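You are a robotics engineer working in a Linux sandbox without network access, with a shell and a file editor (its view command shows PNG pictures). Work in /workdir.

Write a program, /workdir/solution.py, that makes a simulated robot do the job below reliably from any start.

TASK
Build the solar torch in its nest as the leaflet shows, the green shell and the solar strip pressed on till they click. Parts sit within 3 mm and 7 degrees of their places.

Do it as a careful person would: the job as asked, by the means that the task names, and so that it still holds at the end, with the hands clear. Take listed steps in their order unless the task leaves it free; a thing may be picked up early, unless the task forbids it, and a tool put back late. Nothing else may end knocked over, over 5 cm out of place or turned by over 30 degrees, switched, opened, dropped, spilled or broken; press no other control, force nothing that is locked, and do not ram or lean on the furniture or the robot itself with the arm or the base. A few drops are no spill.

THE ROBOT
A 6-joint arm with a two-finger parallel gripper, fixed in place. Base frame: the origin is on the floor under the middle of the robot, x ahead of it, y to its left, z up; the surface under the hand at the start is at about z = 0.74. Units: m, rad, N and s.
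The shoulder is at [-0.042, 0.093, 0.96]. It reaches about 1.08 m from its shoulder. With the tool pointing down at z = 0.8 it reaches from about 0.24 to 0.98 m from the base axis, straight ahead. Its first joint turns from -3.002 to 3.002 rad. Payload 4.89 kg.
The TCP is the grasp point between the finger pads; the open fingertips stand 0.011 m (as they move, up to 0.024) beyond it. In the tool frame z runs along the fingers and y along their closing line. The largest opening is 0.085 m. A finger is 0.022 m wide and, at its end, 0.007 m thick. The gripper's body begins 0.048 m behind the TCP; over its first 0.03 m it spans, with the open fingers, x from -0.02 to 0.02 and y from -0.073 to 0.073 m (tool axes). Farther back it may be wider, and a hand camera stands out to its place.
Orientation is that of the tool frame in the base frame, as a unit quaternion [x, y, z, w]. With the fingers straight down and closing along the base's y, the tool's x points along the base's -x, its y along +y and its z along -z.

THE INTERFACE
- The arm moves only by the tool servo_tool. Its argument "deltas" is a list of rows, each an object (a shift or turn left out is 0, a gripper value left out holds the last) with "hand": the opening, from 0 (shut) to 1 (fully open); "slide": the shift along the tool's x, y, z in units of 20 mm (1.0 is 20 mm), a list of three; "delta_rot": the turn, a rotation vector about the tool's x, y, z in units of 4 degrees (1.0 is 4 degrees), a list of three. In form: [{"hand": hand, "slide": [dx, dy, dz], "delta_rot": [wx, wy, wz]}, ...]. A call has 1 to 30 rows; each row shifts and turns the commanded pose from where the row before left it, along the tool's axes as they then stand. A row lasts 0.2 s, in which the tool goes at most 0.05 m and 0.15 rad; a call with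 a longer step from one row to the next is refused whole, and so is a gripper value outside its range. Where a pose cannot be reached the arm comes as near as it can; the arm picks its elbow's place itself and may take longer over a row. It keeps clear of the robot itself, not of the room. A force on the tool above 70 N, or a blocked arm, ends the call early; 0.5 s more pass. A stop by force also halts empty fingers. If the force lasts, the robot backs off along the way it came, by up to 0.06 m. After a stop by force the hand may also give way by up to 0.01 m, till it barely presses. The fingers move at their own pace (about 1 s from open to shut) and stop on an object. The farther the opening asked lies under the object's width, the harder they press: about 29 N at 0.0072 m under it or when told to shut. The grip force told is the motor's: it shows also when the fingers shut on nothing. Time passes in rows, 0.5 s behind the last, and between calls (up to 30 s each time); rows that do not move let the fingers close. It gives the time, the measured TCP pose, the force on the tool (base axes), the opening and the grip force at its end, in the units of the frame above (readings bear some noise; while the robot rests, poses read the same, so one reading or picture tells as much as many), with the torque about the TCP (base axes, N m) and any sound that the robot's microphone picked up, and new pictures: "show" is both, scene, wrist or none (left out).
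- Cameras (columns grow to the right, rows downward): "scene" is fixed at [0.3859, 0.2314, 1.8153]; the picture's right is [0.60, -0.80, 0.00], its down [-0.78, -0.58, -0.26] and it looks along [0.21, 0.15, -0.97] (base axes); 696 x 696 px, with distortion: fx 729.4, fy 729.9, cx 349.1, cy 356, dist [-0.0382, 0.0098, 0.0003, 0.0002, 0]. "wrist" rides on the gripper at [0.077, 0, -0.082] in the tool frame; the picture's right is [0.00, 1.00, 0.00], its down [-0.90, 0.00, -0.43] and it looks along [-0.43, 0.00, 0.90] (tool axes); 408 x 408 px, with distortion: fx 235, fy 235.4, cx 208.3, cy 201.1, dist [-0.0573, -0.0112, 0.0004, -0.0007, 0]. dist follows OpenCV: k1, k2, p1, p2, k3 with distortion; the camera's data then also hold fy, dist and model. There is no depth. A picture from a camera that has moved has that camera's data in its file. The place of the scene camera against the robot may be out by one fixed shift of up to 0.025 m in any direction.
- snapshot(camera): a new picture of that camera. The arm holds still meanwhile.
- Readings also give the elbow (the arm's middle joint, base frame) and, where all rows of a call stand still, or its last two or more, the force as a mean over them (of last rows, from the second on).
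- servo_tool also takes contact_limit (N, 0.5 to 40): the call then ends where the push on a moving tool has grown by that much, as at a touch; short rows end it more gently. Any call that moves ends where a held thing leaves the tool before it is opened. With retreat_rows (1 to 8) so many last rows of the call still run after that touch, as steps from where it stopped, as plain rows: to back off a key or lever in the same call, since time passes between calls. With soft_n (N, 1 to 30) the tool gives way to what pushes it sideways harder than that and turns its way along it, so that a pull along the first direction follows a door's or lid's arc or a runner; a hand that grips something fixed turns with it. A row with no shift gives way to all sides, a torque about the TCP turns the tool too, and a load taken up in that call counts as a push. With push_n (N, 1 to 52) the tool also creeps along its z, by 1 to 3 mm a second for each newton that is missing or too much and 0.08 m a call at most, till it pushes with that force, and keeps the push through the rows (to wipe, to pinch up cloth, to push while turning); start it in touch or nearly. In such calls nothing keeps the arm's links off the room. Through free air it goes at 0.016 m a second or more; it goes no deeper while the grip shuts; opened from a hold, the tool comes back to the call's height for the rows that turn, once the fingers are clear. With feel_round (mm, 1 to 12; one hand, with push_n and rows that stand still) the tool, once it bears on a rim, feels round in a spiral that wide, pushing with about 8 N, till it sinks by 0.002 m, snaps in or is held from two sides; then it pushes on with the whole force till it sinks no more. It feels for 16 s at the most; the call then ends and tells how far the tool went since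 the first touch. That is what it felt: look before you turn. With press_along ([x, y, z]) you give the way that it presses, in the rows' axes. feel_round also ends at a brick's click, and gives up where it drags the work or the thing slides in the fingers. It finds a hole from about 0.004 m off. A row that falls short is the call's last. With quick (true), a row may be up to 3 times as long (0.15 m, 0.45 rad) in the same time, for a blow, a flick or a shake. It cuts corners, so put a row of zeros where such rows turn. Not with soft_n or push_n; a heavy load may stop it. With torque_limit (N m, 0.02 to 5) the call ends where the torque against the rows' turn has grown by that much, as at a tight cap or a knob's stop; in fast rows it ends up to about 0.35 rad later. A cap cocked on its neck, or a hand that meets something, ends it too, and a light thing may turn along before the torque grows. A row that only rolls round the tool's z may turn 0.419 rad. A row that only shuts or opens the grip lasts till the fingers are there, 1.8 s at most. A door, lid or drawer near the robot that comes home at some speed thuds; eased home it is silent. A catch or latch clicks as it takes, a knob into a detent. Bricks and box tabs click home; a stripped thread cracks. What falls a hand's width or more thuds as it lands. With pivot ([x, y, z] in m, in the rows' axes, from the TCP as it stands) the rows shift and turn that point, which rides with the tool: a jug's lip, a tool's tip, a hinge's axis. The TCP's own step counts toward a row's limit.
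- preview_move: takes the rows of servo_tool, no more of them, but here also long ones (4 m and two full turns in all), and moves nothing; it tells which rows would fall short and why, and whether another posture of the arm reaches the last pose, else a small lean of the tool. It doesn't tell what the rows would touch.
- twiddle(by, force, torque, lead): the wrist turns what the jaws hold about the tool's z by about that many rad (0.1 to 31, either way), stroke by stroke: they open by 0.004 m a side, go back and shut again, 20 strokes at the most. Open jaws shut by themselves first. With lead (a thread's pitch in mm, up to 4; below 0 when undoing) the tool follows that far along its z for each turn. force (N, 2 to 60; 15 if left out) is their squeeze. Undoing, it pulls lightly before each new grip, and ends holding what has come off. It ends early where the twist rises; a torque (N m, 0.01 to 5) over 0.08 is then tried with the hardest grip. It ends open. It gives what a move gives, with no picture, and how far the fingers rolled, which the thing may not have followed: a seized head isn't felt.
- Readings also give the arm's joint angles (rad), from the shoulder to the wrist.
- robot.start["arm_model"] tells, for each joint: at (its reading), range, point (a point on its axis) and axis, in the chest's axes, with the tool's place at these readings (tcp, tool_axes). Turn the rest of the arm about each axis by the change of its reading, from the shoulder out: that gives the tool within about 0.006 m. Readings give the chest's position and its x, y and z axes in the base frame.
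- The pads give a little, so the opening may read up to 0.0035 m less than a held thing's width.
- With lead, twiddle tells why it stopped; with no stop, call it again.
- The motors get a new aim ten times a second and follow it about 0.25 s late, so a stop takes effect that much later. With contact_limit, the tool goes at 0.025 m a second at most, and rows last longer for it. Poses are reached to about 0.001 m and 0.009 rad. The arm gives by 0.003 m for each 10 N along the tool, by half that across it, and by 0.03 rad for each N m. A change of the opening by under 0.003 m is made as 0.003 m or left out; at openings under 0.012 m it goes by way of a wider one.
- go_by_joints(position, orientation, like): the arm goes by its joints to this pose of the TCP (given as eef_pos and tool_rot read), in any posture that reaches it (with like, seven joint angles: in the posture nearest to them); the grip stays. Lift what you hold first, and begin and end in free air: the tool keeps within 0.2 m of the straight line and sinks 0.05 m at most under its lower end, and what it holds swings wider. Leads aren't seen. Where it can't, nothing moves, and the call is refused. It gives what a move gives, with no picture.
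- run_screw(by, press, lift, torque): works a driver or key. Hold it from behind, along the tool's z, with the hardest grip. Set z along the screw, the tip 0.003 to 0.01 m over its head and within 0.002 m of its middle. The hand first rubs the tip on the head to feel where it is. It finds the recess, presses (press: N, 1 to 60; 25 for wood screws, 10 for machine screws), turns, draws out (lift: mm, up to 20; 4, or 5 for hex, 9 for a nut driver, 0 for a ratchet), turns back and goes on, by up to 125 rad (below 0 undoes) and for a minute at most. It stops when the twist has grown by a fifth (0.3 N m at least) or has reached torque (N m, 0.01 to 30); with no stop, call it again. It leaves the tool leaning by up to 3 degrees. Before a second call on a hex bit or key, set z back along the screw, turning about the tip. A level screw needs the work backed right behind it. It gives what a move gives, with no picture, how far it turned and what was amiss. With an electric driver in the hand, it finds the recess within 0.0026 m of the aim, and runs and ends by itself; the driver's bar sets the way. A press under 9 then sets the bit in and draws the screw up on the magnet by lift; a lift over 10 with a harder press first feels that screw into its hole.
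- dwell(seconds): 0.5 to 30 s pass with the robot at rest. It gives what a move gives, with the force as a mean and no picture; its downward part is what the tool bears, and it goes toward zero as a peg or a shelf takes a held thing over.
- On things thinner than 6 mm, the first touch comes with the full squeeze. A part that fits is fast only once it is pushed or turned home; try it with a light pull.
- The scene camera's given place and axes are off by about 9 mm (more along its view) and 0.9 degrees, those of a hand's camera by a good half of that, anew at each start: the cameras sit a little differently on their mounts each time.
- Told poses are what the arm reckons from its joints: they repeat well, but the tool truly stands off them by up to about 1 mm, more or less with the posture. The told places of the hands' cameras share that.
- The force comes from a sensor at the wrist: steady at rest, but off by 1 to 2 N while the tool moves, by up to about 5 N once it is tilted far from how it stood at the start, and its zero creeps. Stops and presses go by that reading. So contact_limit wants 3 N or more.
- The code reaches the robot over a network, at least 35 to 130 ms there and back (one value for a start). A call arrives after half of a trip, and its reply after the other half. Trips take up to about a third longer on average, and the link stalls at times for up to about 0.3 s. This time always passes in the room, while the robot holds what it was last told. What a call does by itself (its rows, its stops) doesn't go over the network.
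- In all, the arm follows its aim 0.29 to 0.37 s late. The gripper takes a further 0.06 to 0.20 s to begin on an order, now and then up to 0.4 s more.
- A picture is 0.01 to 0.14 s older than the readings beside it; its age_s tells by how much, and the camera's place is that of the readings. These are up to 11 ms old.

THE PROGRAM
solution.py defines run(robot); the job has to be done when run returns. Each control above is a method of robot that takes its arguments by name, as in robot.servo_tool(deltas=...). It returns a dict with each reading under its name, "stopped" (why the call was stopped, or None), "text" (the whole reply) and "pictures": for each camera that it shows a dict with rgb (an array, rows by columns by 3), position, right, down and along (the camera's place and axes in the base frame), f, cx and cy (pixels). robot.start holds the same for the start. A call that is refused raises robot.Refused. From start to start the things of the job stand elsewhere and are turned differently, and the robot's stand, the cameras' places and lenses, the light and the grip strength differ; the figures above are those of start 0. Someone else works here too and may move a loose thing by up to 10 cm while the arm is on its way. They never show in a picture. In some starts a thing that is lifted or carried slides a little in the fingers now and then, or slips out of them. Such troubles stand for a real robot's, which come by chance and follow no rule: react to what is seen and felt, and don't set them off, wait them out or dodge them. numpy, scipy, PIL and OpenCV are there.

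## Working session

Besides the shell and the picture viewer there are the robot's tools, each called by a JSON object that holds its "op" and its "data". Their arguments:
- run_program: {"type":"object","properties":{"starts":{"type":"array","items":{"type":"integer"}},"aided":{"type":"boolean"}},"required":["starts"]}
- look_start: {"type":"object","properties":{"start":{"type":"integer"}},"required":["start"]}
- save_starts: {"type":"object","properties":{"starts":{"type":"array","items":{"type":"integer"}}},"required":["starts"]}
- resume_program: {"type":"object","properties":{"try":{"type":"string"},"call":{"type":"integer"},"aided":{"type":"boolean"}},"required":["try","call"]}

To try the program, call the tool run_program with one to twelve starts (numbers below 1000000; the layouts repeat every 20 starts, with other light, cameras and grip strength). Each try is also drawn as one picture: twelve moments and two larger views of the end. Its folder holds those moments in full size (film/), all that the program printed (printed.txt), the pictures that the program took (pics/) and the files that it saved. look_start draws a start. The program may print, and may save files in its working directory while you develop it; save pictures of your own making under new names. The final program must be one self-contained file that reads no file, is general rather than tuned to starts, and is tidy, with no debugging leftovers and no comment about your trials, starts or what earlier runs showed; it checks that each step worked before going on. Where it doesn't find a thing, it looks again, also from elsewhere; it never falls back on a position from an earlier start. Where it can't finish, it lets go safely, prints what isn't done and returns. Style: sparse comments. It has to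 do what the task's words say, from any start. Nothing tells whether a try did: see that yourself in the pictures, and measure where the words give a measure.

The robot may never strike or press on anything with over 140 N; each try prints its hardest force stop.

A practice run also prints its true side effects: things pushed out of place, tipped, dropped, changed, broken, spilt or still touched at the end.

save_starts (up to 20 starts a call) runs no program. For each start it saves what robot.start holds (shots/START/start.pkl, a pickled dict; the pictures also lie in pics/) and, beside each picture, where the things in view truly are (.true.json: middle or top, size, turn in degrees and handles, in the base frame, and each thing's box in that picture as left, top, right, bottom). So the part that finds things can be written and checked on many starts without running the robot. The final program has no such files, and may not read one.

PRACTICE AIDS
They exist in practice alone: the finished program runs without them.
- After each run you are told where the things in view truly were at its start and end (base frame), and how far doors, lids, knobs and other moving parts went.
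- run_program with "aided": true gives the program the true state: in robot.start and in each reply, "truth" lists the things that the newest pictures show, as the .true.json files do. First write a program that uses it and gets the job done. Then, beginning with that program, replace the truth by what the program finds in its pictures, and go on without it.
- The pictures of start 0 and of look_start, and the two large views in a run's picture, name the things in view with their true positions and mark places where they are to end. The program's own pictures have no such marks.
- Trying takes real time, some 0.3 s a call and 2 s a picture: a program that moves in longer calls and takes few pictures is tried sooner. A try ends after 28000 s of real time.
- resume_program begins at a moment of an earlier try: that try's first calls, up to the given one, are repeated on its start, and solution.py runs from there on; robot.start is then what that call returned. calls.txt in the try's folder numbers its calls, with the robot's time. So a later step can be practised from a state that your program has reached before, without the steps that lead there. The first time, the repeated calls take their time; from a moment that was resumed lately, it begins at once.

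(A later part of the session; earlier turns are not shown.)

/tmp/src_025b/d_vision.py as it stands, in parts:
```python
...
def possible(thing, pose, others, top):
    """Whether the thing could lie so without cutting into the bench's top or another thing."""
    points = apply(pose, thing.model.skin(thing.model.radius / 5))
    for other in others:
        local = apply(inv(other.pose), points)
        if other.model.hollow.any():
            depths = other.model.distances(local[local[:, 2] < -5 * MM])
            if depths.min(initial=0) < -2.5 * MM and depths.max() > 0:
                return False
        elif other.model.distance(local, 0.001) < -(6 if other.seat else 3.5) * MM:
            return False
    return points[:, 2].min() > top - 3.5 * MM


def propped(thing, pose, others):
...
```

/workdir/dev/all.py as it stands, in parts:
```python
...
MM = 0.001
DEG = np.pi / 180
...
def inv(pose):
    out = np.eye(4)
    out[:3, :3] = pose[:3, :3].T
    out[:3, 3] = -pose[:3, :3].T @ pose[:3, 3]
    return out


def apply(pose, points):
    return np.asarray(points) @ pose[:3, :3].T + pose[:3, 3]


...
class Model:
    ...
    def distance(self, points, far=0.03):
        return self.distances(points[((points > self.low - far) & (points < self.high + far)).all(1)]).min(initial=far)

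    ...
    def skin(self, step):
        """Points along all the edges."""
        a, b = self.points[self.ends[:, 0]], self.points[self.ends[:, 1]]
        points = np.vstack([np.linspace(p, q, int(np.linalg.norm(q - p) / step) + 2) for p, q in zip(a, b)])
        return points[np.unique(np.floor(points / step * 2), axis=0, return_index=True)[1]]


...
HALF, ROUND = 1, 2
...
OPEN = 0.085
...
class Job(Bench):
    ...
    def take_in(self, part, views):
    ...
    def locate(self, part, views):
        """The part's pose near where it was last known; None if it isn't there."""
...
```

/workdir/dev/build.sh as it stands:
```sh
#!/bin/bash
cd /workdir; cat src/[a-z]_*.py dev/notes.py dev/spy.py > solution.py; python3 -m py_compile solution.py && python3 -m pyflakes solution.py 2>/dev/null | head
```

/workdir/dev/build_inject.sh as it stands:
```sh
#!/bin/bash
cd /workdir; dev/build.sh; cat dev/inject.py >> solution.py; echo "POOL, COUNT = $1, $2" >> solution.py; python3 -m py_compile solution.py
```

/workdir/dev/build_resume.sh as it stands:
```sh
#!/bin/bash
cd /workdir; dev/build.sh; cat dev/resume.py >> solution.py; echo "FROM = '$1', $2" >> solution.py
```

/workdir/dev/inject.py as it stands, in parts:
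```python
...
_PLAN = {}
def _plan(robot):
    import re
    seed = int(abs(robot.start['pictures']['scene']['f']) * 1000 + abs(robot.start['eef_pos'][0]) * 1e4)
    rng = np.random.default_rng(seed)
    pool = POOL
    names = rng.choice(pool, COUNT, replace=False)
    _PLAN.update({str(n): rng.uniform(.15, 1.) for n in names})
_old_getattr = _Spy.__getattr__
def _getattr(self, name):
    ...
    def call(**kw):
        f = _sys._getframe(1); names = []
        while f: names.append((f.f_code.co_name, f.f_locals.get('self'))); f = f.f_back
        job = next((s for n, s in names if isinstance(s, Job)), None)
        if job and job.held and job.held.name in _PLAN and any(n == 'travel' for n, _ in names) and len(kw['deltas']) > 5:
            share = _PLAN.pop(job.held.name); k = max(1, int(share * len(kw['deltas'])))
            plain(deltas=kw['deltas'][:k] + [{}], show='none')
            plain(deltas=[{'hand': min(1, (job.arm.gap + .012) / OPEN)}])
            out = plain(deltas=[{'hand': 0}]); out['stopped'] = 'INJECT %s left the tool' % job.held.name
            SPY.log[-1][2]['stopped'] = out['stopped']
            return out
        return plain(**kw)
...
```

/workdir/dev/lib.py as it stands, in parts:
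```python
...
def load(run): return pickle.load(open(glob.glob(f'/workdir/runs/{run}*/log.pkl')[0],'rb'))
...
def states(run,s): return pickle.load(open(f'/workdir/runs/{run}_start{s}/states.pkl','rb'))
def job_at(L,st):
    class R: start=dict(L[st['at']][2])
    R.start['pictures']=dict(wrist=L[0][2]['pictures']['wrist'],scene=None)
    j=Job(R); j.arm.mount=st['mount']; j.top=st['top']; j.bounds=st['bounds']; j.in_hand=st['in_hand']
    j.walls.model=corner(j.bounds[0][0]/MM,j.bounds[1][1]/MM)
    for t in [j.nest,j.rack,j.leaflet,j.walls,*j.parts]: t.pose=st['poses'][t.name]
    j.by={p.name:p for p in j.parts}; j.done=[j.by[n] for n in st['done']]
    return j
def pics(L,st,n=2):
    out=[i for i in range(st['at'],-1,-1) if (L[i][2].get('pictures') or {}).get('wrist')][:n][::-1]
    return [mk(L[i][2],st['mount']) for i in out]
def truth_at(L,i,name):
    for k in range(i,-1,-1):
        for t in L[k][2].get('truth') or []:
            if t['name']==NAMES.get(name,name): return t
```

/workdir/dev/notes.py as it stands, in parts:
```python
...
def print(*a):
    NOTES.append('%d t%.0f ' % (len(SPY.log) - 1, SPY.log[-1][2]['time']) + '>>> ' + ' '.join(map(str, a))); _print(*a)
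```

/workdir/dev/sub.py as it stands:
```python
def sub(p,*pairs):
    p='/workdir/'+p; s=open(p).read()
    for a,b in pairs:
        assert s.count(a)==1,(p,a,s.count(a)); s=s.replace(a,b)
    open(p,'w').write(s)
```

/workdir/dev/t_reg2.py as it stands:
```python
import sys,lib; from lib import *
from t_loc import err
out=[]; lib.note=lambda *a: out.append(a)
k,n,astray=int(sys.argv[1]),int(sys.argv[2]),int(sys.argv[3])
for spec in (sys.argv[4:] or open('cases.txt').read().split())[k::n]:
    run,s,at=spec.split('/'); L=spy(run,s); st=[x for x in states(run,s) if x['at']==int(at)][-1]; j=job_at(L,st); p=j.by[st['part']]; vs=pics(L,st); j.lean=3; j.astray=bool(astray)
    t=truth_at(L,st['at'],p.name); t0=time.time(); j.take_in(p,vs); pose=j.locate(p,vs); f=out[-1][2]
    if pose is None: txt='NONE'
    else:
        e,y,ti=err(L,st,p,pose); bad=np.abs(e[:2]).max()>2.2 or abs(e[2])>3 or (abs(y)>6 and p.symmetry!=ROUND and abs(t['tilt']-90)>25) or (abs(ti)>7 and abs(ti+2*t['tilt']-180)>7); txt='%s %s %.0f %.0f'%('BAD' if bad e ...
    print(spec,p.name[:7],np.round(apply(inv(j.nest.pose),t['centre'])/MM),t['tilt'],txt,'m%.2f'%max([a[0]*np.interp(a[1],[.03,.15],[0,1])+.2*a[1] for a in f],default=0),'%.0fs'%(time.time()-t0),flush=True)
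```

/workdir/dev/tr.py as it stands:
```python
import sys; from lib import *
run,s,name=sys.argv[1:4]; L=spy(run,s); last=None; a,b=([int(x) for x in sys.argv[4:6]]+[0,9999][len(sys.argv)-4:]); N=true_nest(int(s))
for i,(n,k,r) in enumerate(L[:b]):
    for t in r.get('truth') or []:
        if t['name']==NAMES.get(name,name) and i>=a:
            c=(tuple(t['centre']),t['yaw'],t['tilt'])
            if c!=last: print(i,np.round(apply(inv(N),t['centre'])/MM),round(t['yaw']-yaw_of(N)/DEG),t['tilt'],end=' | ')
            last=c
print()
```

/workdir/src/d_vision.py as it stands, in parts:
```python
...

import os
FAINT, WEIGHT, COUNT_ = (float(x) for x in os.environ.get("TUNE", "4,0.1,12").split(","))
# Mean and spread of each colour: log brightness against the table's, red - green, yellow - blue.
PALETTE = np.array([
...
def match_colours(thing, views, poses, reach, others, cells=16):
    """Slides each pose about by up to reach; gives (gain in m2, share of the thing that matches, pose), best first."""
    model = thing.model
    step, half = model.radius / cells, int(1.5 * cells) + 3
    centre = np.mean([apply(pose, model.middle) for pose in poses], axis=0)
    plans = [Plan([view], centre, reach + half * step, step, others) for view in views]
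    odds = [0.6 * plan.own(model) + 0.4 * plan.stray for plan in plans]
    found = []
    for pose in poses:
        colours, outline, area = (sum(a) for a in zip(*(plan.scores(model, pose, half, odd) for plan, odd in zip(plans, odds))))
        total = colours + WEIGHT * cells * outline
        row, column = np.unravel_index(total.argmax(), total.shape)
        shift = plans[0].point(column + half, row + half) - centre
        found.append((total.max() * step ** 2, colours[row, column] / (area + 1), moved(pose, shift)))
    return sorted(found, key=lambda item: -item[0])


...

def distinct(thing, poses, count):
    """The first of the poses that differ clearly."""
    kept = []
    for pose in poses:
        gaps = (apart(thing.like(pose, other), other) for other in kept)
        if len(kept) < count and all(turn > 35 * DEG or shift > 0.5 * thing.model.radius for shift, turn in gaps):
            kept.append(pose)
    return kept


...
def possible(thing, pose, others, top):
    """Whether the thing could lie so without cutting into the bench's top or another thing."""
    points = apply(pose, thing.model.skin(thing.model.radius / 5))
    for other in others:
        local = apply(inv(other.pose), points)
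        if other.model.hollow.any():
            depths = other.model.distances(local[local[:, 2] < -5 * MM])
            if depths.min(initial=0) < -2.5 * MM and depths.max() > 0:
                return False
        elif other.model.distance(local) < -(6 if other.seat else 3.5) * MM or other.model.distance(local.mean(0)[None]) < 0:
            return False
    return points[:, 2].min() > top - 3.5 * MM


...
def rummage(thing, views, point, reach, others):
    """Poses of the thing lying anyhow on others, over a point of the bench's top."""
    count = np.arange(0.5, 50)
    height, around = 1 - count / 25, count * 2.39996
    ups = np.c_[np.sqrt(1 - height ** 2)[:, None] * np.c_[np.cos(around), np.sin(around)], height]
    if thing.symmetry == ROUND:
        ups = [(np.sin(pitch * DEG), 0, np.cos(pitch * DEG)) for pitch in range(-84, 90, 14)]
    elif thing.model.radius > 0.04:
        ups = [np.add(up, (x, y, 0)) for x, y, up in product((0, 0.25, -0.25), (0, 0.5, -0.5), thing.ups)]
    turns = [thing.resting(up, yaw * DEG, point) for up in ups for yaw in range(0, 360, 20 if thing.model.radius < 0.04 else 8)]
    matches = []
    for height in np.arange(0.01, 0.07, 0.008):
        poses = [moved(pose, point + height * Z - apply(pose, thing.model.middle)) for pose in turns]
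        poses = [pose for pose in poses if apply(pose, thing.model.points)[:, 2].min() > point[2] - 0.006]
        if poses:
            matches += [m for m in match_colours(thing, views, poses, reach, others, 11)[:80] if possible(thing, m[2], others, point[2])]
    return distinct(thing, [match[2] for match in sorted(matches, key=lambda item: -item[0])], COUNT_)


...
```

```bash
cd /workdir/dev; grep -h "^158 \|^156 " ../runs/018_start45/notes.txt; grep -h "^169 " ../runs/018_start50/notes.txt; grep -h "^183 " ../runs/025_start73/notes.txt;  grep -h "^115 " ../runs/025_start73/notes.txt; grep -h "^147 " ../runs/020_start59/notes.txt; cat > t_poss.py <<'E'
import sys,lib; from lib import *
old=lib.possible
def poss(thing,pose,others,top):
    r=old(thing,pose,others,top)
    if not r:
        pts=apply(pose,thing.model.skin(thing.model.radius/5)); 
        txt=[(o.name,round(o.model.distance(apply(inv(o.pose),pts))/MM,1),round(o.model.distance(apply(inv(o.pose),pts).mean(0)[None])/MM,1)) for o in others]
        if np.linalg.norm(apply(pose,thing.model.middle)-t['centre'])<.004 and len(seen)<3: seen.append(1); print('   rejected',((apply(pose,thing.model.middle)-t['centre'])/MM).round(1),[x for x in txt if x[1]<1])
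    return r
lib.possible=poss
for spec in sys.argv[1:]:
    run,s,at=spec.split('/'); L=spy(run,s); st=[x for x in states(run,s) if x['at']==int(at)][-1]; j=job_at(L,st); p=j.by[st['part']]; vs=pics(L,st); j.lean=3; seen=[]
    t=truth_at(L,st['at'],p.name); print(spec); j.take_in(p,vs); j.locate(p,vs)
E
export OMP_NUM_THREADS=1 OPENBLAS_NUM_THREADS=1 TUNE=4,0.25,40; (python3 t_poss.py 018/45/158 025/73/183 > /tmp/a.txt 2>&1 & python3 t_poss.py 018/50/169 020/59/147 025/73/115 > /tmp/b.txt 2>&1; wait); cat /tmp/a.txt /tmp/b.txt; python3 t_rank.py 020/59/147
```

```text
158 t432 torch [0.642 0.643] [0.292 0.323 -0.24] [-3.00 -0.01 0.055]
158 t432 locate solar strip [[0.88 0.644]]
158 t432 truth solar strip err [0.4 -0.40 -0.86] yaw 0 tilt 3/3
158 t432 off seat solar strip [0.201 -1.09 0.00] [0.002 0.157 0.337]
169 t495 torch [0.637 0.619] [0.306 0.05 -0.09] [-3.00 -0.02 0.225]
169 t495 locate solar strip [[0.85 0.535]]
169 t495 truth solar strip err [0.279 0.052 -0.85] yaw 0 tilt 3/3
169 t495 off seat solar strip [0.557 -0.43 0.00] [-0.01 0.665 0.036]
183 t513 torch [0.69 0.699] [0.038 0.133 -0.32] [-3.00 0.017 -0.40]
183 t513 locate solar strip [[0.88 0.638]]
183 t513 truth solar strip err [0.066 -0.58 -0.55] yaw -1 tilt 3/3
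183 t513 off seat solar strip [0.103 -0.86 0.00] [-0. 0.07 -0.00]
115 t329 locate lamp cup [[0.717 0.556] [0.718 0.556] [0.258 0.494] [0.221 0.426]]
115 t329 truth lamp cup err [0.194 0.36 0.41] yaw 84 tilt 29/61
115 t329 off seat lamp cup [216.76 -25.76 -15.29] [0. -50.65 96.15]
147 t388 locate green shell [[0.735 0.563] [0.234 0.494]]
147 t388 truth green shell err [-0.23 -0.54 -0.54] yaw -0 tilt 18/17
147 t388 off seat green shell [13.70 -75.04 -11.17] [7.09 14.31 -61.23]
018/45/158
   rejected [-0.1 -0.7 -1.4] [('green shell', np.float64(-0.2), np.float64(-0.2))]
   rejected [ 0.5 -0.3 -2.2] [('battery', np.float64(-4.0), np.float64(7.4)), ('green shell', np.float64(-8.3), np.float64(-0.6))]
   rejected [-0.6 -1.1  2.7] [('circuit board', np.float64(-0.0), np.float64(11.1)), ('green shell', np.float64(-8.2), np.float64(4.6))]
025/73/183
   rejected [ 0.1 -0.7 -1.1] [('green shell', np.float64(-0.2), np.float64(-0.1))]
   rejected [ 1.1 -1.1  3.4] [('battery', np.float64(-3.1), np.float64(12.2)), ('green shell', np.float64(-7.2), np.float64(4.5))]
018/50/169
   rejected [ 0.2 -0.5 -1.3] [('green shell', np.float64(-1.5), np.float64(-0.4))]
   rejected [ 0.2 -0.2 -0.9] [('green shell', np.float64(-1.4), np.float64(-0.0))]
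   rejected [ 0.2 -0.2 -0.9] [('green shell', np.float64(-1.4), np.float64(-0.0))]
020/59/147
   rejected [0.8 0.4 2.1] [('lower shell', np.float64(-5.2), np.float64(30.0)), ('battery', np.float64(-7.0), np.float64(30.0))]
   rejected [0.8 0.4 2.1] [('lower shell', np.float64(-8.3), np.float64(30.0)), ('battery', np.float64(-6.0), np.float64(30.0))]
   rejected [0.8 0.4 2.1] [('nest', np.float64(0.3), np.float64(30.0)), ('lower shell', np.float64(-8.3), np.float64(30.0)), ('battery', np.float64(-6.6), np.float64(30.0)), ('circuit board', np.float64(0.0), np.float64(30.0))]
025/73/115
   rejected [-0.3 -0.6  3.8] [('rack', np.float64(-3.8), np.float64(16.1))]
020/59/147 green shell guess off [ -7.   9. -26.] truth score ['36790 0.32']
  h 0 top 34662 at [  1.   0. -30.] []
  h 1 top 39906 at [  1.   0. -22.] []
  h 2 top 40883 at [  1.   9. -14.] []
  h 3 top 39738 at [ 1.  9. -6.] [(4, '37720', '5/9', False), (5, '37634', '5/4', False)]
  h 4 top 38903 at [1. 0. 2.] [(3, '33910', '3/4', np.True_), (12, '32299', '3/9', np.True_)]
  h 5 top 34734 at [ 1.  9. 10.] []
  h 6 top 29826 at [ 1.  0. 18.] []
  h 7 top 25510 at [-7.  0. 26.] []
  kept ['10/178', '11/27', '10/179', '8/154', '3/176', '10/155', '11/26', '13/32', '32/153', '36/163', '51/43']
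  fit 11/27 -> 5/23 q 0.42 polish 0.65 False True near [33, 100, 100, 100, 64, 71, 73, 71, 78, 69, 72, 100]
  fit 11/26 -> 10/19 q 0.22 polish 0.35 True True near [33, 100, 100, 100, 64, 71, 73, 71, 78, 69, 72, 100]
```

```bash
cd /workdir; python3 - <<'E'
import sys; sys.path.insert(0,'dev')
from sub import sub
sub('src/d_vision.py',
('''        elif other.model.distance(local) < -(6 if other.seat else 3.5) * MM or other.model.distance(local.mean(0)[None]) < 0:
            return False
''','''        elif other.model.distance(local, 0.001) < -(6 if other.seat else 3.5) * MM:
            return False
        elif thing.symmetry == other.symmetry == ROUND and other.model.distance(local.mean(0)[None]) < 0:
            return False
'''),
('def distinct(thing, poses, count):','def distinct(thing, poses, count, angle=35):'),
('turn > 35 * DEG or shift > 0.5 * thing.model.radius','turn > angle * DEG or shift > 0.5 * thing.model.radius'),
('key=lambda item: -item[0])], COUNT_)','key=lambda item: -item[0])], 60, 18)'),
('''import os
FAINT, WEIGHT, COUNT_ = (float(x) for x in os.environ.get("TUNE", "4,0.1,12").split(","))
''',''),
('FAINT)','4)'),('WEIGHT * cells','0.25 * cells'))
E
cd dev; export OMP_NUM_THREADS=1 OPENBLAS_NUM_THREADS=1; H="020/59/147 018/45/158 019/55/112 019/57/127 020/61/263 025/66/56 025/67/159 025/68/128 025/72/128 025/75/114 025/74/213 025/74/222"; (python3 t_reg2.py 0 2 1 $H > /tmp/a.txt 2>&1 & python3 t_reg2.py 1 2 1 $H > /tmp/b.txt 2>&1; wait); cat /tmp/a.txt /tmp/b.txt; cat resume.py
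```

```text
020/59/147 green s [ 14. -76.  40.] 17 ok [-0.2 -0.6 -0.5] -0 1 m0.85 25s
019/55/112 switch [-54. 151.   7.] 90 ok [-0.5  1.5  0.5] 5 -0 m0.68 34s
020/61/263 solar s [260.  14.   6.] 168 BAD [-0.9 -1.1 -5.7] 0 3 m0.78 47s
025/67/159 lens [80. -1. 40.] 88 ok [-1.7  0.7  0. ] -60 2 m0.71 29s
025/72/128 battery [-32.  -9.  44.] 35 ok [ 0.1 -0.4 -0.3] 0 -1 m0.75 52s
025/74/213 solar s [ 76. -78.   5.] 20 ok [0.1 0.6 0.6] 0 -1 m1.02 48s
018/45/158 solar s [-11.   1.  60.] 3 ok [ 0.4 -0.5 -1.4] 0 -0 m0.93 1s
019/57/127 lamp cu [269. -66.  22.] 66 ok [-0.5 -0.2 -0.7] -31 -0 m0.79 21s
025/66/56 pin blo [67. 61. 14.] 58 ok [-0.3 -1.1  0.5] -0 -2 m0.79 35s
025/68/128 switch [64. -2. 26.] 13 NONE m0.59 38s
025/75/114 lamp cu [66. -0. 40.] 76 ok [-0.8 -0.3  0.4] -5 1 m0.93 14s
025/74/222 solar s [ 77. -78.  12.] 90 ok [ 0.4 -0.2  0.6] 0 0 m0.76 47s


def _continue(robot):
    import pickle, glob
    L = pickle.load(open(f'/workdir/runs/{FROM[0]}/log.pkl', 'rb'))
    st = [x for x in pickle.load(open(f'/workdir/runs/{FROM[0]}/states.pkl', 'rb')) if x['at'] == FROM[1]][-1]
    robot.start['pictures'] = dict(wrist=L[0][2]['pictures']['wrist'], scene=None)
    j = Job(robot); j.arm.mount = st['mount']; j.top = st['top']; j.bounds = st['bounds']
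    j.walls.model = corner(j.bounds[0][0] / MM, j.bounds[1][1] / MM)
    for t in [j.nest, j.rack, j.leaflet, j.walls, *j.parts]: t.pose = st['poses'][t.name]
    by = {p.name: p for p in j.parts}; j.done = [by[n] for n in st['done']]; j.lean = 3
    try: j.install(by[st['part']])
    except Failure as f: print(f)
    j.withdraw()
_run = _continue
```

```bash
cd /workdir; dev/build_resume.sh 025_start65 157; sed -n 156,159p runs/025_start65/calls.txt | cut -c1-150
```

```text
156 430.2 s servo_tool
157 434.8 s servo_tool
158 444.3 s servo_tool
159 450.1 s servo_tool
```

{"op": "resume_program", "data": {"try": "025_start65", "call": 157, "aided": true}}

```text
start 65: the program ran to its end; ended at 530 s after 36 calls; force stops 0; side effects: none; picture: runs/026_start65/film.png
truly, at the start (base frame, m): lower shell middle [0.329, 0.386, 0.75], turned -40.0 degrees; charging pin block middle [0.616, 0.169, 0.751], turned 100.0 degrees; torch battery middle [0.813, 0.196, 0.751], turned 46.0 degrees; circuit board middle [0.685, -0.041, 0.747], turned -136.0 degrees; switch block middle [0.452, 0.379, 0.75], turned 103.0 degrees; lamp cup middle [0.743, 0.103, 0.771], turned -135.0 degrees; round lens middle [0.699, 0.147, 0.771], turned -45.0 degrees; upper shell middle [0.493, 0.519, 0.754], turned -68.0 degrees; solar strip middle [0.811, 0.038, 0.76], turned -40.0 degrees
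truly, at the end (base frame, m): lower shell middle [0.6, 0.302, 0.767], turned -45.0 degrees; upper shell middle [0.601, 0.303, 0.794], turned -45.0 degrees; solar strip middle [0.811, 0.038, 0.76], turned -40.0 degrees; leaflet middle [0.851, 0.412, 0.873], turned -52.0 degrees
```

```bash
cd /workdir; cat runs/026_start65/notes.txt | cut -c1-160; cd dev; python3 tr.py 026 65 "green shell"; python3 - <<'E'
import pickle, numpy as np
L=pickle.load(open('/workdir/runs/026_start65/log.pkl','rb'))
J=np.array([r[[x for x in r if 'joint' in x][0]] for n,k,r in L]); print(J.min(0),J.max(0)); print(max(np.linalg.norm(r['ft_force']) for n,k,r in L))
E
cd ..; dev/build_resume.sh 020_start63 178
```

```text
2 t441 torch [0.751 0.738 0.747 0.749] [0.627 0.31 -0.10] [-3.48 -0.03 0.073]
2 t441 locate green shell [[0.453 0.00] [0.45 0.00] [0.452 0.00] [0.658 0.596] [0.318 0.62] [0.267 0.601]]
2 t441 truth green shell err [0.585 0.97 0.478] yaw 0 tilt 176/176
2 t441 off seat green shell [-118.39 114.61 -37.40] [-174.50 26.04 -5.55]
2 t441 detour green shell [-0.28 0.547 -0.78] 0.042 [0.96 0.00 0.287]
4 t454 hover green shell 0.604 0.685 [0.252 0.145 0.008]
6 t459 gripped green shell 36.80 [0.236 0.00 0.032] 56.00
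9 t468 in hand green shell 0.071 0.103
9 t468 truth green shell err [-2.47 0.058 1.90] yaw -0 tilt 73/73
11 t471 down green shell [0 0] 1.70 -2.50 [-1.59 0.322 -0.61] True
16 t486 locate green shell [[0.579 0.676] [0.261 0.69] [0.334 0.631]]
16 t486 truth green shell err [0.375 1.34 -0.15] yaw -0 tilt 1/0
16 t486 off seat green shell [46.85 -246.35 -54.89] [2.61 1.28 -45.29]
18 t494 hover green shell 0.536 0.595 [0.071 -0.49 -0.04]
20 t498 gripped green shell 36.40 [-0.46 0.00 1.43] 56.00
22 t503 in hand green shell 0.559 0.559
22 t503 slid [-0.24 0.015 1.27] [-0.00 -0.94 0.017]
22 t503 truth green shell err [0.97 0.299 0.364] yaw 1 tilt 4/3
24 t506 down green shell [0 0] 2.31 -2.50 [-0.08 -0.22 -2.30] True
29 t516 locate green shell [[0.526 0.642] [0.526 0.644] [0.489 0.649]]
29 t516 truth green shell err [0.161 0.537 0.147] yaw -0 tilt 2/3
29 t516 off seat green shell [-0.22 0.166 0.384] [1.05 -0.24 -0.10]
32 t524 touch 0.759 -0.73
33 t526 push 23 [-0.29 -0.74 1.10] [snap]
0 [-118.  113.    9.] -17 176 | 7 [-118.  113.   33.] -17 176 | 8 [ -12. -168.  137.] -6 77 | 9 [   2. -202.  106.] -45 73 | 10 [   2. -202.   97.] -45 73 | 11 [   2. -202.   84.] -45 73 | 12 [  10. -214.   81.] -50 62 | 13 [  47. -248.   14.] -45 0 | 20 [  48. -247.   14.] -46 0 | 21 [  48. -247.   39.] -45 0 | 22 [ 2.  1. 73.] -1 3 | 23 [ 2. -0. 65.] 0 3 | 24 [ 1.  1. 56.] 0 3 | 25 [ 1.  1. 55.] 0 3 | 33 [ 1.  1. 54.] 0 3 | 
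[-0.714 -0.049  0.     1.388  1.491  0.654 -2.683] [0.456 0.805 0.    2.407 2.716 1.6   1.504]
23.282826288919477
```

{"op": "resume_program", "data": {"try": "020_start63", "call": 178, "aided": true}}

```text
start 63: the program ran to its end; ended at 614 s after 35 calls; force stops 0; side effects: none; picture: runs/027_start63/film.png
truly, at the start (base frame, m): lower shell middle [0.474, 0.016, 0.75], turned -110.0 degrees; charging pin block middle [0.462, -0.249, 0.751], turned -111.0 degrees; torch battery middle [0.688, -0.457, 0.751], turned 161.0 degrees; circuit board middle [0.51, -0.269, 0.747], turned -7.0 degrees; switch block middle [0.747, 0.033, 0.75], turned -23.0 degrees; lamp cup middle [0.548, -0.503, 0.771], turned 180.0 degrees; round lens middle [0.548, -0.44, 0.771], turned -90.0 degrees; upper shell middle [0.637, 0.004, 0.754], turned -59.0 degrees; solar strip middle [0.549, -0.595, 0.76], turned -83.0 degrees
truly, at the end (base frame, m): lower shell middle [0.587, -0.261, 0.767], turned -90.0 degrees; upper shell middle [0.587, -0.261, 0.794], turned -90.0 degrees; solar strip middle [0.549, -0.595, 0.76], turned -83.0 degrees; leaflet middle [0.87, -0.275, 0.873], turned -86.0 degrees
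```

```bash
cd /workdir; python3 - <<'E'
import sys; sys.path.insert(0,'dev')
from sub import sub
sub('dev/inject.py',
("rng.uniform(.15, 1.)","rng.uniform(-.25, .85)"),
('''        if job and job.held and job.held.name in _PLAN and any(n == 'travel' for n, _ in names) and len(kw['deltas']) > 5:
            share = _PLAN.pop(job.held.name); k = max(1, int(share * len(kw['deltas'])))
            plain(deltas=kw['deltas'][:k] + [{}], show='none')
            plain(deltas=[{'hand': min(1, (job.arm.gap + .012) / OPEN)}])
''','''        if job and job.held and job.held.name in _PLAN and (_PLAN[job.held.name] < 0 or any(n == 'travel' for n, _ in names) and len(kw['deltas']) > 5):
            share = _PLAN.pop(job.held.name); rows = [dict(r) for r in kw['deltas']] + [{}] * 2; k = 1 if share < 0 else min(int(share * len(rows)), len(rows) - 4, 26)
            rows[k] = dict(rows[k], hand=min(1, (job.arm.gap + .012) / OPEN))
            plain(deltas=rows[:k + 4], show='none')
'''))
E
dev/build_inject.sh '["lower shell","pin block","battery","circuit board","switch","lamp cup","lens","green shell","solar strip"]' 3
```

```text
(no output)
```

{"op": "run_program", "data": {"starts": [76,77,78,79,80,81,82,83,84,85,86,87], "aided": true}}

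```text
start 76: the program ran to its end; ended at 1863 s after 306 calls; force stops 0; side effects: none; picture: runs/028_start76/film.png
truly, at the start (base frame, m): lower shell middle [0.421, 0.292, 0.75], turned -48.0 degrees; charging pin block middle [0.777, -0.119, 0.751], turned -155.0 degrees; torch battery middle [0.61, 0.117, 0.751], turned -116.0 degrees; circuit board middle [0.715, 0.003, 0.747], turned 18.0 degrees; switch block middle [0.542, 0.338, 0.75], turned 147.0 degrees; lamp cup middle [0.814, 0.032, 0.771], turned -135.0 degrees; round lens middle [0.769, 0.076, 0.771], turned -45.0 degrees; upper shell middle [0.44, 0.489, 0.754], turned 144.0 degrees; solar strip middle [0.88, -0.041, 0.76], turned -43.0 degrees
truly, at the end (base frame, m): lower shell middle [0.67, 0.231, 0.767], turned -45.0 degrees; charging pin block middle [0.621, 0.28, 0.778], turned -45.0 degrees; torch battery middle [0.647, 0.254, 0.778], turned -45.0 degrees; circuit board middle [0.675, 0.226, 0.784], turned -45.0 degrees; switch block middle [0.692, 0.208, 0.777], turned 135.0 degrees; lamp cup middle [0.712, 0.188, 0.779], turned 59.0 degrees; round lens middle [0.771, 0.074, 0.77], turned 125.0 degrees; upper shell middle [0.44, 0.489, 0.754], turned 144.0 degrees; solar strip middle [0.88, -0.041, 0.76], turned -43.0 degrees; leaflet middle [0.897, 0.321, 0.873], turned -28.0 degrees
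battery: INJECT battery left the tool
lens: INJECT lens left the tool
lens: it has been moved
Stopped: the lens was not found.
Not fitted: lens, green shell, solar strip

start 77: the program ran to its end; ended at 1432 s after 259 calls; force stops 0; side effects: none; picture: runs/028_start77/film.png
truly, at the start (base frame, m): lower shell middle [0.412, 0.371, 0.75], turned -51.0 degrees; charging pin block middle [0.723, 0.318, 0.751], turned 110.0 degrees; torch battery middle [0.465, 0.229, 0.751], turned -21.0 degrees; circuit board middle [0.868, 0.188, 0.747], turned 175.0 degrees; switch block middle [0.571, 0.445, 0.75], turned -72.0 degrees; lamp cup middle [0.743, 0.103, 0.771], turned -135.0 degrees; round lens middle [0.699, 0.147, 0.771], turned -45.0 degrees; upper shell middle [0.482, 0.506, 0.754], turned 63.0 degrees; solar strip middle [0.812, 0.034, 0.76], turned -45.0 degrees
truly, at the end (base frame, m): lower shell middle [0.599, 0.302, 0.767], turned -45.0 degrees; charging pin block middle [0.551, 0.351, 0.778], turned -45.0 degrees; torch battery middle [0.576, 0.325, 0.778], turned -46.0 degrees; circuit board middle [0.604, 0.297, 0.784], turned -45.0 degrees; switch block middle [0.621, 0.279, 0.777], turned -46.0 degrees; lamp cup middle [0.641, 0.259, 0.779], turned 58.0 degrees; round lens middle [0.701, 0.147, 0.77], turned -178.0 degrees; upper shell middle [0.482, 0.506, 0.754], turned 63.0 degrees; solar strip middle [0.812, 0.034, 0.76], turned -45.0 degrees; leaflet middle [0.812, 0.49, 0.873], turned -46.0 degrees
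lower shell: INJECT lower shell left the tool
circuit board: INJECT circuit board left the tool
lens: INJECT lens left the tool
lens: the fingers did not close on it
lens: the fingers did not close on it
Stopped: the lens was not found.
Not fitted: lens, green shell, solar strip

start 78: the program ran to its end; ended at 719 s after 221 calls; force stops 0; side effects: none; picture: runs/028_start78/film.png
truly, at the start (base frame, m): lower shell middle [0.13, 0.457, 0.75], turned -4.0 degrees; charging pin block middle [0.529, 0.387, 0.751], turned 129.0 degrees; torch battery middle [0.275, 0.452, 0.751], turned 35.0 degrees; circuit board middle [0.547, 0.612, 0.747], turned 141.0 degrees; switch block middle [0.132, 0.563, 0.75], turned -30.0 degrees; lamp cup middle [0.553, 0.548, 0.771], turned -90.0 degrees; round lens middle [0.49, 0.548, 0.771], turned 0.0 degrees; upper shell middle [-0.006, 0.63, 0.754], turned -76.0 degrees; solar strip middle [0.65, 0.548, 0.76], turned 0.0 degrees; leaflet middle [0.413, 0.765, 0.873], turned -1.0 degrees
truly, at the end (base frame, m): lower shell middle [0.311, 0.587, 0.767], turned 0.0 degrees; round lens middle [0.388, 0.588, 0.779], turned -62.0 degrees; upper shell middle [0.311, 0.588, 0.794], turned 0.0 degrees; solar strip middle [0.299, 0.589, 0.798], turned 0.0 degrees; leaflet middle [0.413, 0.765, 0.873], turned -1.0 degrees
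switch: the fingers did not close on it
switch: INJECT switch left the tool
lens: INJECT lens left the tool
solar strip: INJECT solar strip left the tool
The torch is built.

start 79: the program ran to its end; ended at 779 s after 225 calls; force stops 0; side effects: none; picture: runs/028_start79/film.png
truly, at the start (base frame, m): lower shell middle [0.668, 0.078, 0.75], turned -112.0 degrees; charging pin block middle [0.737, -0.194, 0.751], turned -119.0 degrees; torch battery middle [0.729, -0.361, 0.751], turned 2.0 degrees; circuit board middle [0.51, -0.274, 0.747], turned -100.0 degrees; switch block middle [0.518, -0.065, 0.75], turned -90.0 degrees; lamp cup middle [0.548, -0.453, 0.771], turned 180.0 degrees; round lens middle [0.548, -0.39, 0.771], turned -90.0 degrees; upper shell middle [0.419, -0.218, 0.754], turned 108.0 degrees; solar strip middle [0.547, -0.556, 0.76], turned -89.0 degrees
truly, at the end (base frame, m): lower shell middle [0.588, -0.209, 0.767], turned -90.0 degrees; upper shell middle [0.589, -0.209, 0.794], turned -90.0 degrees; solar strip middle [0.59, -0.198, 0.798], turned -90.0 degrees; leaflet middle [0.877, -0.21, 0.873], turned -90.0 degrees
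pin block: INJECT pin block left the tool
green shell: INJECT green shell left the tool
solar strip: INJECT solar strip left the tool
The torch is built.

start 80: the program ran to its end; ended at 2952 s after 458 calls; force stops 0; side effects: none; picture: runs/028_start80/film.png
truly, at the start (base frame, m): lower shell middle [0.568, 0.514, 0.75], turned -34.0 degrees; charging pin block middle [0.792, 0.212, 0.751], turned 149.0 degrees; torch battery middle [0.726, 0.336, 0.751], turned 118.0 degrees; circuit board middle [0.721, 0.454, 0.747], turned 61.0 degrees; switch block middle [0.661, 0.409, 0.75], turned -132.0 degrees; lamp cup middle [0.743, 0.173, 0.771], turned -135.0 degrees; round lens middle [0.699, 0.218, 0.771], turned -45.0 degrees; upper shell middle [0.506, 0.736, 0.754], turned 87.0 degrees; solar strip middle [0.818, 0.103, 0.76], turned -45.0 degrees
truly, at the end (base frame, m): upper shell middle [0.598, 0.372, 0.794], turned -45.0 degrees; solar strip middle [0.608, 0.401, 0.779], turned -50.0 degrees; leaflet middle [0.867, 0.519, 0.873], turned -44.0 degrees
battery: INJECT battery left the tool
lamp cup: INJECT lamp cup left the tool
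solar strip: INJECT solar strip left the tool
solar strip: the fingers did not close on it
solar strip: the fingers did not close on it
solar strip: there is no way to take it
Stopped: the solar strip was not found.
Not fitted: solar strip

start 81: the program ran to its end; ended at 714 s after 221 calls; force stops 0; side effects: none; picture: runs/028_start81/film.png
truly, at the start (base frame, m): lower shell middle [0.534, 0.526, 0.75], turned -58.0 degrees; charging pin block middle [0.756, 0.413, 0.751], turned -110.0 degrees; torch battery middle [0.724, 0.119, 0.751], turned 115.0 degrees; circuit board middle [0.827, 0.283, 0.747], turned -18.0 degrees; switch block middle [0.603, 0.304, 0.75], turned 65.0 degrees; lamp cup middle [0.814, 0.173, 0.771], turned -135.0 degrees; round lens middle [0.769, 0.218, 0.771], turned -45.0 degrees; upper shell middle [0.485, 0.351, 0.754], turned -63.0 degrees; solar strip middle [0.882, 0.105, 0.76], turned -45.0 degrees
truly, at the end (base frame, m): lower shell middle [0.672, 0.374, 0.767], turned -45.0 degrees; round lens middle [0.726, 0.318, 0.779], turned 25.0 degrees; upper shell middle [0.671, 0.373, 0.794], turned -45.0 degrees; solar strip middle [0.663, 0.381, 0.798], turned -45.0 degrees; leaflet middle [0.871, 0.576, 0.873], turned -44.0 degrees
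lower shell: INJECT lower shell left the tool
pin block: INJECT pin block left the tool
switch: INJECT switch left the tool
The torch is built.

start 82: the program ran to its end; ended at 624 s after 198 calls; force stops 0; side effects: none; picture: runs/028_start82/film.png
truly, at the start (base frame, m): lower shell middle [0.792, 0.124, 0.75], turned -97.0 degrees; charging pin block middle [0.981, -0.455, 0.751], turned 26.0 degrees; torch battery middle [0.59, -0.171, 0.751], turned 116.0 degrees; circuit board middle [0.691, -0.363, 0.747], turned 46.0 degrees; switch block middle [0.595, 0.229, 0.75], turned -175.0 degrees; lamp cup middle [0.748, -0.353, 0.771], turned 180.0 degrees; round lens middle [0.748, -0.29, 0.771], turned -90.0 degrees; upper shell middle [0.905, 0.048, 0.754], turned -100.0 degrees; solar strip middle [0.748, -0.45, 0.76], turned -90.0 degrees
truly, at the end (base frame, m): lower shell middle [0.787, -0.111, 0.767], turned -90.0 degrees; upper shell middle [0.787, -0.111, 0.794], turned -90.0 degrees; solar strip middle [0.787, -0.099, 0.798], turned -90.0 degrees; leaflet middle [1.07, -0.119, 0.873], turned -88.0 degrees
lower shell: INJECT lower shell left the tool
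battery: INJECT battery left the tool
circuit board: INJECT circuit board left the tool
The torch is built.

start 83: the program ran to its end; ended at 1067 s after 332 calls; force stops 0; side effects: none; picture: runs/028_start83/film.png
truly, at the start (base frame, m): lower shell middle [0.474, 0.016, 0.75], turned -110.0 degrees; charging pin block middle [0.462, -0.249, 0.751], turned -111.0 degrees; torch battery middle [0.688, -0.457, 0.751], turned 161.0 degrees; circuit board middle [0.51, -0.269, 0.747], turned -7.0 degrees; switch block middle [0.747, 0.033, 0.75], turned -23.0 degrees; lamp cup middle [0.548, -0.503, 0.771], turned 180.0 degrees; round lens middle [0.548, -0.44, 0.771], turned -90.0 degrees; upper shell middle [0.637, 0.004, 0.754], turned -59.0 degrees; solar strip middle [0.549, -0.595, 0.76], turned -83.0 degrees
truly, at the end (base frame, m): upper shell middle [0.587, -0.26, 0.794], turned -90.0 degrees; solar strip middle [0.587, -0.249, 0.798], turned -90.0 degrees; leaflet middle [0.87, -0.275, 0.873], turned -86.0 degrees
battery: stopped in row 5: the held thing left the tool; the commanded pose is now the measured one
battery: stopped in row 1: the held thing left the tool; the commanded pose is now the measured one
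circuit board: INJECT circuit board left the tool
switch: INJECT switch left the tool
green shell: INJECT green shell left the tool
The torch is built.

start 84: the program ran to its end; ended at 661 s after 202 calls; force stops 0; side effects: none; picture: runs/028_start84/film.png
truly, at the start (base frame, m): lower shell middle [0.419, 0.311, 0.75], turned -70.0 degrees; charging pin block middle [0.837, 0.241, 0.751], turned 138.0 degrees; torch battery middle [0.719, 0.372, 0.751], turned 109.0 degrees; circuit board middle [0.861, 0.166, 0.747], turned 73.0 degrees; switch block middle [0.603, 0.218, 0.75], turned -23.0 degrees; lamp cup middle [0.849, 0.067, 0.771], turned -135.0 degrees; round lens middle [0.805, 0.112, 0.771], turned -45.0 degrees; upper shell middle [0.541, 0.531, 0.754], turned -61.0 degrees; solar strip middle [0.918, -0.001, 0.76], turned -45.0 degrees
truly, at the end (base frame, m): lower shell middle [0.707, 0.268, 0.767], turned -45.0 degrees; upper shell middle [0.706, 0.267, 0.794], turned -46.0 degrees; solar strip middle [0.698, 0.275, 0.798], turned -46.0 degrees; leaflet middle [0.974, 0.385, 0.873], turned -42.0 degrees
pin block: INJECT pin block left the tool
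switch: INJECT switch left the tool
solar strip: INJECT solar strip left the tool
The torch is built.

start 85: the program ran to its end; ended at 953 s after 300 calls; force stops 0; side effects: none; picture: runs/028_start85/film.png
truly, at the start (base frame, m): lower shell middle [0.329, 0.386, 0.75], turned -40.0 degrees; charging pin block middle [0.616, 0.17, 0.751], turned 100.0 degrees; torch battery middle [0.813, 0.196, 0.751], turned 46.0 degrees; circuit board middle [0.685, -0.041, 0.747], turned -136.0 degrees; switch block middle [0.452, 0.379, 0.75], turned 103.0 degrees; lamp cup middle [0.743, 0.103, 0.771], turned -135.0 degrees; round lens middle [0.699, 0.147, 0.771], turned -45.0 degrees; upper shell middle [0.493, 0.519, 0.754], turned -67.0 degrees; solar strip middle [0.811, 0.038, 0.76], turned -40.0 degrees
truly, at the end (base frame, m): upper shell middle [0.599, 0.303, 0.794], turned -46.0 degrees; solar strip middle [0.591, 0.312, 0.798], turned -46.0 degrees; leaflet middle [0.851, 0.413, 0.873], turned -52.0 degrees
battery: INJECT battery left the tool
battery: stopped in row 26: the held thing left the tool; the commanded pose is now the measured one
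battery: stopped in row 1: the held thing left the tool; the commanded pose is now the measured one
lens: stopped in row 2: the held thing left the tool; the commanded pose is now the measured one
lens: INJECT lens left the tool
lens: it does not go in
green shell: INJECT green shell left the tool
The torch is built.

start 86: the program ran to its end; ended at 788 s after 239 calls; force stops 0; side effects: none; picture: runs/028_start86/film.png
truly, at the start (base frame, m): lower shell middle [0.493, 0.413, 0.75], turned -26.0 degrees; charging pin block middle [0.931, 0.147, 0.751], turned 132.0 degrees; torch battery middle [0.678, -0.078, 0.751], turned 45.0 degrees; circuit board middle [1.036, 0.073, 0.747], turned -54.0 degrees; switch block middle [0.533, 0.224, 0.75], turned 136.0 degrees; lamp cup middle [0.814, 0.032, 0.771], turned -135.0 degrees; round lens middle [0.769, 0.077, 0.771], turned -45.0 degrees; upper shell middle [0.787, 0.24, 0.754], turned 140.0 degrees; solar strip middle [0.885, -0.04, 0.76], turned -44.0 degrees
truly, at the end (base frame, m): lower shell middle [0.672, 0.233, 0.767], turned -45.0 degrees; upper shell middle [0.671, 0.232, 0.794], turned -45.0 degrees; solar strip middle [0.663, 0.24, 0.798], turned -45.0 degrees; leaflet middle [0.865, 0.436, 0.873], turned -46.0 degrees
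lens: INJECT lens left the tool
green shell: INJECT green shell left the tool
solar strip: INJECT solar strip left the tool
The torch is built.

start 87: the program ran to its end; ended at 1210 s after 215 calls; force stops 0; side effects: none; picture: runs/028_start87/film.png
truly, at the start (base frame, m): lower shell middle [0.105, 0.532, 0.75], turned -19.0 degrees; charging pin block middle [0.498, 0.431, 0.751], turned 134.0 degrees; torch battery middle [0.538, 0.7, 0.751], turned 104.0 degrees; circuit board middle [0.432, 0.72, 0.747], turned -179.0 degrees; switch block middle [0.157, 0.649, 0.75], turned 139.0 degrees; lamp cup middle [0.503, 0.548, 0.771], turned -90.0 degrees; round lens middle [0.44, 0.548, 0.771], turned 0.0 degrees; upper shell middle [-0.101, 0.62, 0.754], turned -87.0 degrees; solar strip middle [0.6, 0.548, 0.76], turned 0.0 degrees
truly, at the end (base frame, m): lower shell middle [0.259, 0.589, 0.767], turned 0.0 degrees; charging pin block middle [0.19, 0.59, 0.778], turned 0.0 degrees; torch battery middle [0.226, 0.589, 0.778], turned 0.0 degrees; circuit board middle [0.266, 0.59, 0.784], turned 0.0 degrees; switch block middle [0.291, 0.59, 0.777], turned -180.0 degrees; lamp cup middle [0.319, 0.589, 0.779], turned -96.0 degrees; round lens middle [0.434, 0.547, 0.758], turned 179.0 degrees; upper shell middle [-0.101, 0.62, 0.754], turned -87.0 degrees; solar strip middle [0.6, 0.548, 0.76], turned 0.0 degrees; leaflet middle [0.236, 0.885, 0.873], turned 0.0 degrees
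battery: INJECT battery left the tool
lens: INJECT lens left the tool
Stopped: the lens was not found.
Not fitted: lens, green shell, solar strip
```

```bash
cd /workdir; for s in 76:lens 77:lens 87:lens 80:"solar strip" 85:lens; do n=${s%%:*}; p=${s#*:}; echo "== $n $p"; (cd dev; python3 tr.py 028 $n "$p" | cut -c1-600); grep -n "$p" runs/028_start$n/notes.txt | sed -n '/INJECT/,$p' | grep -v "off seat" | cut -d: -f2- | cut -c1-150 | head -14; done
```

```text
== 76 lens
0 [180. -40.  31.] 0 90 | 120 [180. -40.  31.] 180 90 | 121 [180. -40.  56.] 179 90 | 122 [183. -40.  30.] 170 98 | 
123 t382 >>> lens: INJECT lens left the tool
128 t394 locate lens []
128 t394 >>> not there lens
128 t394 find lens [[0.246 0.041]] err [137.77 -85.34 -29.28] yaw 41 tilt 90/98
131 t439 locate lens [[0.293 0.053] [0.289 0.052] [0.279 0.055] [0.357 0.064] [0.394 0.057] [0.394 0.057] [0.393 0.056]]
131 t439 >>> not there lens
138 t492 find lens [[0.358 0.065] [0.513 0.003] [0.324 0.007] [0.604 0.014] [0.41 0.007] [0.601 0.003]] err [197.14 -3.32 -29.30] yaw -173 tilt 90/98
140 t507 locate lens [[0.3 0.044] [0.257 0.046] [0.228 0.045] [0.236 0.045]]
140 t507 >>> not there lens
143 t549 locate lens [[0.23 0.091] [0.245 0.101] [0.319 0.099] [0.423 0.145] [0.421 0.142] [0.421 0.142] [0.424 0.141] [0.427 0.125] [0.429 0.116] [0.
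143 t549 >>> not there lens
145 t591 locate lens []
145 t591 >>> not there lens
145 t591 find lens [[0.242 0.024]] err [148.12 -62.95 -29.25] yaw 32 tilt 90/98
== 77 lens
0 [180. -40.  31.] 0 90 | 130 [180. -40.  31.] -28 90 | 131 [180. -40.  55.] -37 90 | 132 [182. -38.  30.] -133 95 | 
133 t399 >>> lens: INJECT lens left the tool
138 t412 locate lens [[0.379 0.101] [0.259 0.112] [0.218 0.114] [0.392 0.202] [0.391 0.202] [0.382 0.247] [0.391 0.19] [0.469 0.146] [0.427 0.086] [0.
138 t412 >>> not there lens
138 t412 find lens [[0.21 0.019] [0.218 0.04]] err [82.18 -138.16 -28.96] yaw 12 tilt 90/95
140 t451 locate lens [[0.405 0.005] [0.337 0.01] [0.361 0.02] [0.307 0.062] [0.266 0.061]]
140 t451 >>> not there lens
147 t506 find lens [[0.297 0.068] [0.538 0.005] [0.403 0.006] [0.514 0.005] [0.397 -0.01]] err [-19.03 -313.38 -28.94] yaw -51 tilt 90/95
149 t520 locate lens [[0.408 0.00]]
149 t520 >>> not there lens
151 t554 locate lens [[0.41 0.097] [0.29 0.105] [0.282 0.099] [0.41 0.188] [0.389 0.244] [0.666 0.218] [0.665 0.214] [0.664 0.211] [0.662 0.213]]
151 t554 truth lens err [-67.26 26.61 -2.90] yaw 132 tilt 5/95
153 t589 hover lens 0.511 0.417 [-0.22 -0.00 -0.01]
156 t594 >>> lens: the fingers did not close on it
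160 t604 locate lens [[0.25 0.043] [0.386 0.043]]
== 87 lens
0 [180. -40.  31.] 0 90 | 122 [180. -40.  31.] 0 89 | 123 [180. -40.  56.] 0 89 | 124 [174. -41.  18.] 179 180 | 
125 t424 >>> lens: INJECT lens left the tool
130 t436 locate lens [[0.382 0.118] [0.351 0.127] [0.323 0.123] [0.211 0.622] [0.402 0.122] [0.203 0.608]]
130 t436 >>> not there lens
130 t436 find lens [[0.206 0.051]] err [123.93 -90.44 -17.71] yaw 36 tilt 90/180
132 t471 locate lens [[0.413 0.006] [0.443 0.008] [0.248 0.017] [0.282 0.058] [0.192 0.069] [0.279 0.057] [0.268 0.055]]
132 t471 >>> not there lens
139 t527 find lens [[0.296 0.088] [0.413 0.006] [0.49 0.006] [0.754 0.012] [0.594 0.013] [0.508 0.005]] err [-215.53 155.04 -17.66] yaw -146 tilt 90/1
142 t546 locate lens [[0.00 0.00] [0.00 0.00] [0.00 0.00] [0.502 0.154] [0.486 0.199] [0.483 0.16]]
142 t546 >>> not there lens
146 t598 locate lens [[0.242 0.103] [0.252 0.09] [0.283 0.098] [0.393 0.156] [0.372 0.151] [0.355 0.16] [0.35 0.154]]
146 t598 >>> not there lens
150 t649 locate lens [[0.337 0.152] [0.302 0.152] [0.289 0.163] [0.472 0.13] [0.438 0.138] [0.467 0.13] [0.384 0.151]]
150 t649 >>> not there lens
150 t649 find lens []
== 80 solar strip
0 [346. -37.  20.] 0 0 | 185 [347. -36.  44.] 0 0 | 186 [-4. -4. 60.] 2 1 | 196 [-5.  5. 60.] 6 1 | 205 [-5. 11. 60.] 6 3 | 216 [-5. 11. 60.] 6 1 | 217 [-13.  24.  40.] -9 69 | 271 [-13.  24.  40.] -8 69 | 301 [-13.  25.  40.] -5 65 | 302 [-13.  25.  39.] -4 65 | 342 [-13.  25.  40.] -4 66 | 396 [-13.  25.  39.] -5 65 | 
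187 t617 >>> solar strip: INJECT solar strip left the tool
192 t630 locate solar strip [[0.632 0.521] [0.625 0.516]]
192 t630 truth solar strip err [-1.49 1.55 7.23] yaw -177 tilt 18/1
194 t665 hover solar strip 0.549 0.491 [0.487 -0.56 0.239]
197 t671 >>> solar strip: the fingers did not close on it
201 t682 locate solar strip [[0.5 0.555] [0.87 0.584] [0.87 0.584] [0.87 0.584] [0.87 0.584]]
201 t682 truth solar strip err [1.05 -0.25 0.777] yaw -0 tilt 3/1
203 t717 hover solar strip 0.86 0.796 [0.356 0.174 -0.01]
206 t723 >>> solar strip: the fingers did not close on it
210 t734 locate solar strip [[0.88 0.187]]
210 t734 truth solar strip err [0.92 1.45 -1.87] yaw -1 tilt 3/3
210 t734 >>> solar strip: there is no way to take it
213 t748 locate solar strip [[0.88 0.176]]
213 t748 truth solar strip err [0.93 1.15 -1.76] yaw -1 tilt 3/3
== 85 lens
0 [180. -40.  31.] 0 90 | 158 [180. -40.  31.] 24 90 | 159 [180. -39.  31.] -88 90 | 168 [180. -39.  31.] -92 90 | 169 [180. -39.  56.] -91 90 | 170 [136.   2.   6.] 187 14 | 181 [135.   3.   6.] 187 14 | 182 [135.   3.  30.] 187 14 | 183 [180. -40.  55.] -88 91 | 184 [180. -40.  45.] -88 91 | 185 [180. -40.  38.] -88 90 | 186 [180. -40.  55.] -88 90 | 187 [178. -39.  45.] -88 90 | 188 [179. -40.  39.] -88 90 | 189 [179. -40.  55.] -88 90 | 190 [182. -40.  45.] -88 90 | 191 [181. -40.  39.] -88 90 | 192 [181. -40.  54.] -89 90 | 193 [180. -38.  44.] -86 91 | 194 [180. -38.  39.] -87 91 | 195 [
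171 t601 >>> lens: INJECT lens left the tool
177 t618 locate lens [[0.388 0.103] [0.371 0.104] [0.247 0.11] [0.4 0.199] [0.522 0.735] [0.89 0.775] [0.89 0.772] [0.89 0.772] [0.89 0.772]]
177 t618 truth lens err [-0.22 0.025 0.127] yaw 133 tilt 98/14
177 t618 detour lens [-0.31 0.399 -0.86] 0.045 [-0.00 0. -1.00]
179 t653 hover lens 0.86 0.785 [-0.23 -0.33 0.87]
181 t658 gripped lens 44.80 [0.356 -0.00 -0.54] 59.00
183 t663 in hand lens 0.579 0.579
183 t663 truth lens err [-0.01 -0.20 -1.32] yaw 88 tilt 180/91
185 t666 down lens [0 0] 7.82 -2.50 [5.56 0.068 -5.51] True
186 t668 in hand lens 0.584 0.584
186 t668 truth lens err [-0.54 -0.26 -1.57] yaw 88 tilt 180/90
188 t671 down lens [-1 0] 8.57 -2.50 [6.27 -0.49 -5.84] True
189 t672 in hand lens 0.592 0.592
189 t672 truth lens err [-0.14 0.424 -1.62] yaw 88 tilt 180/90
```

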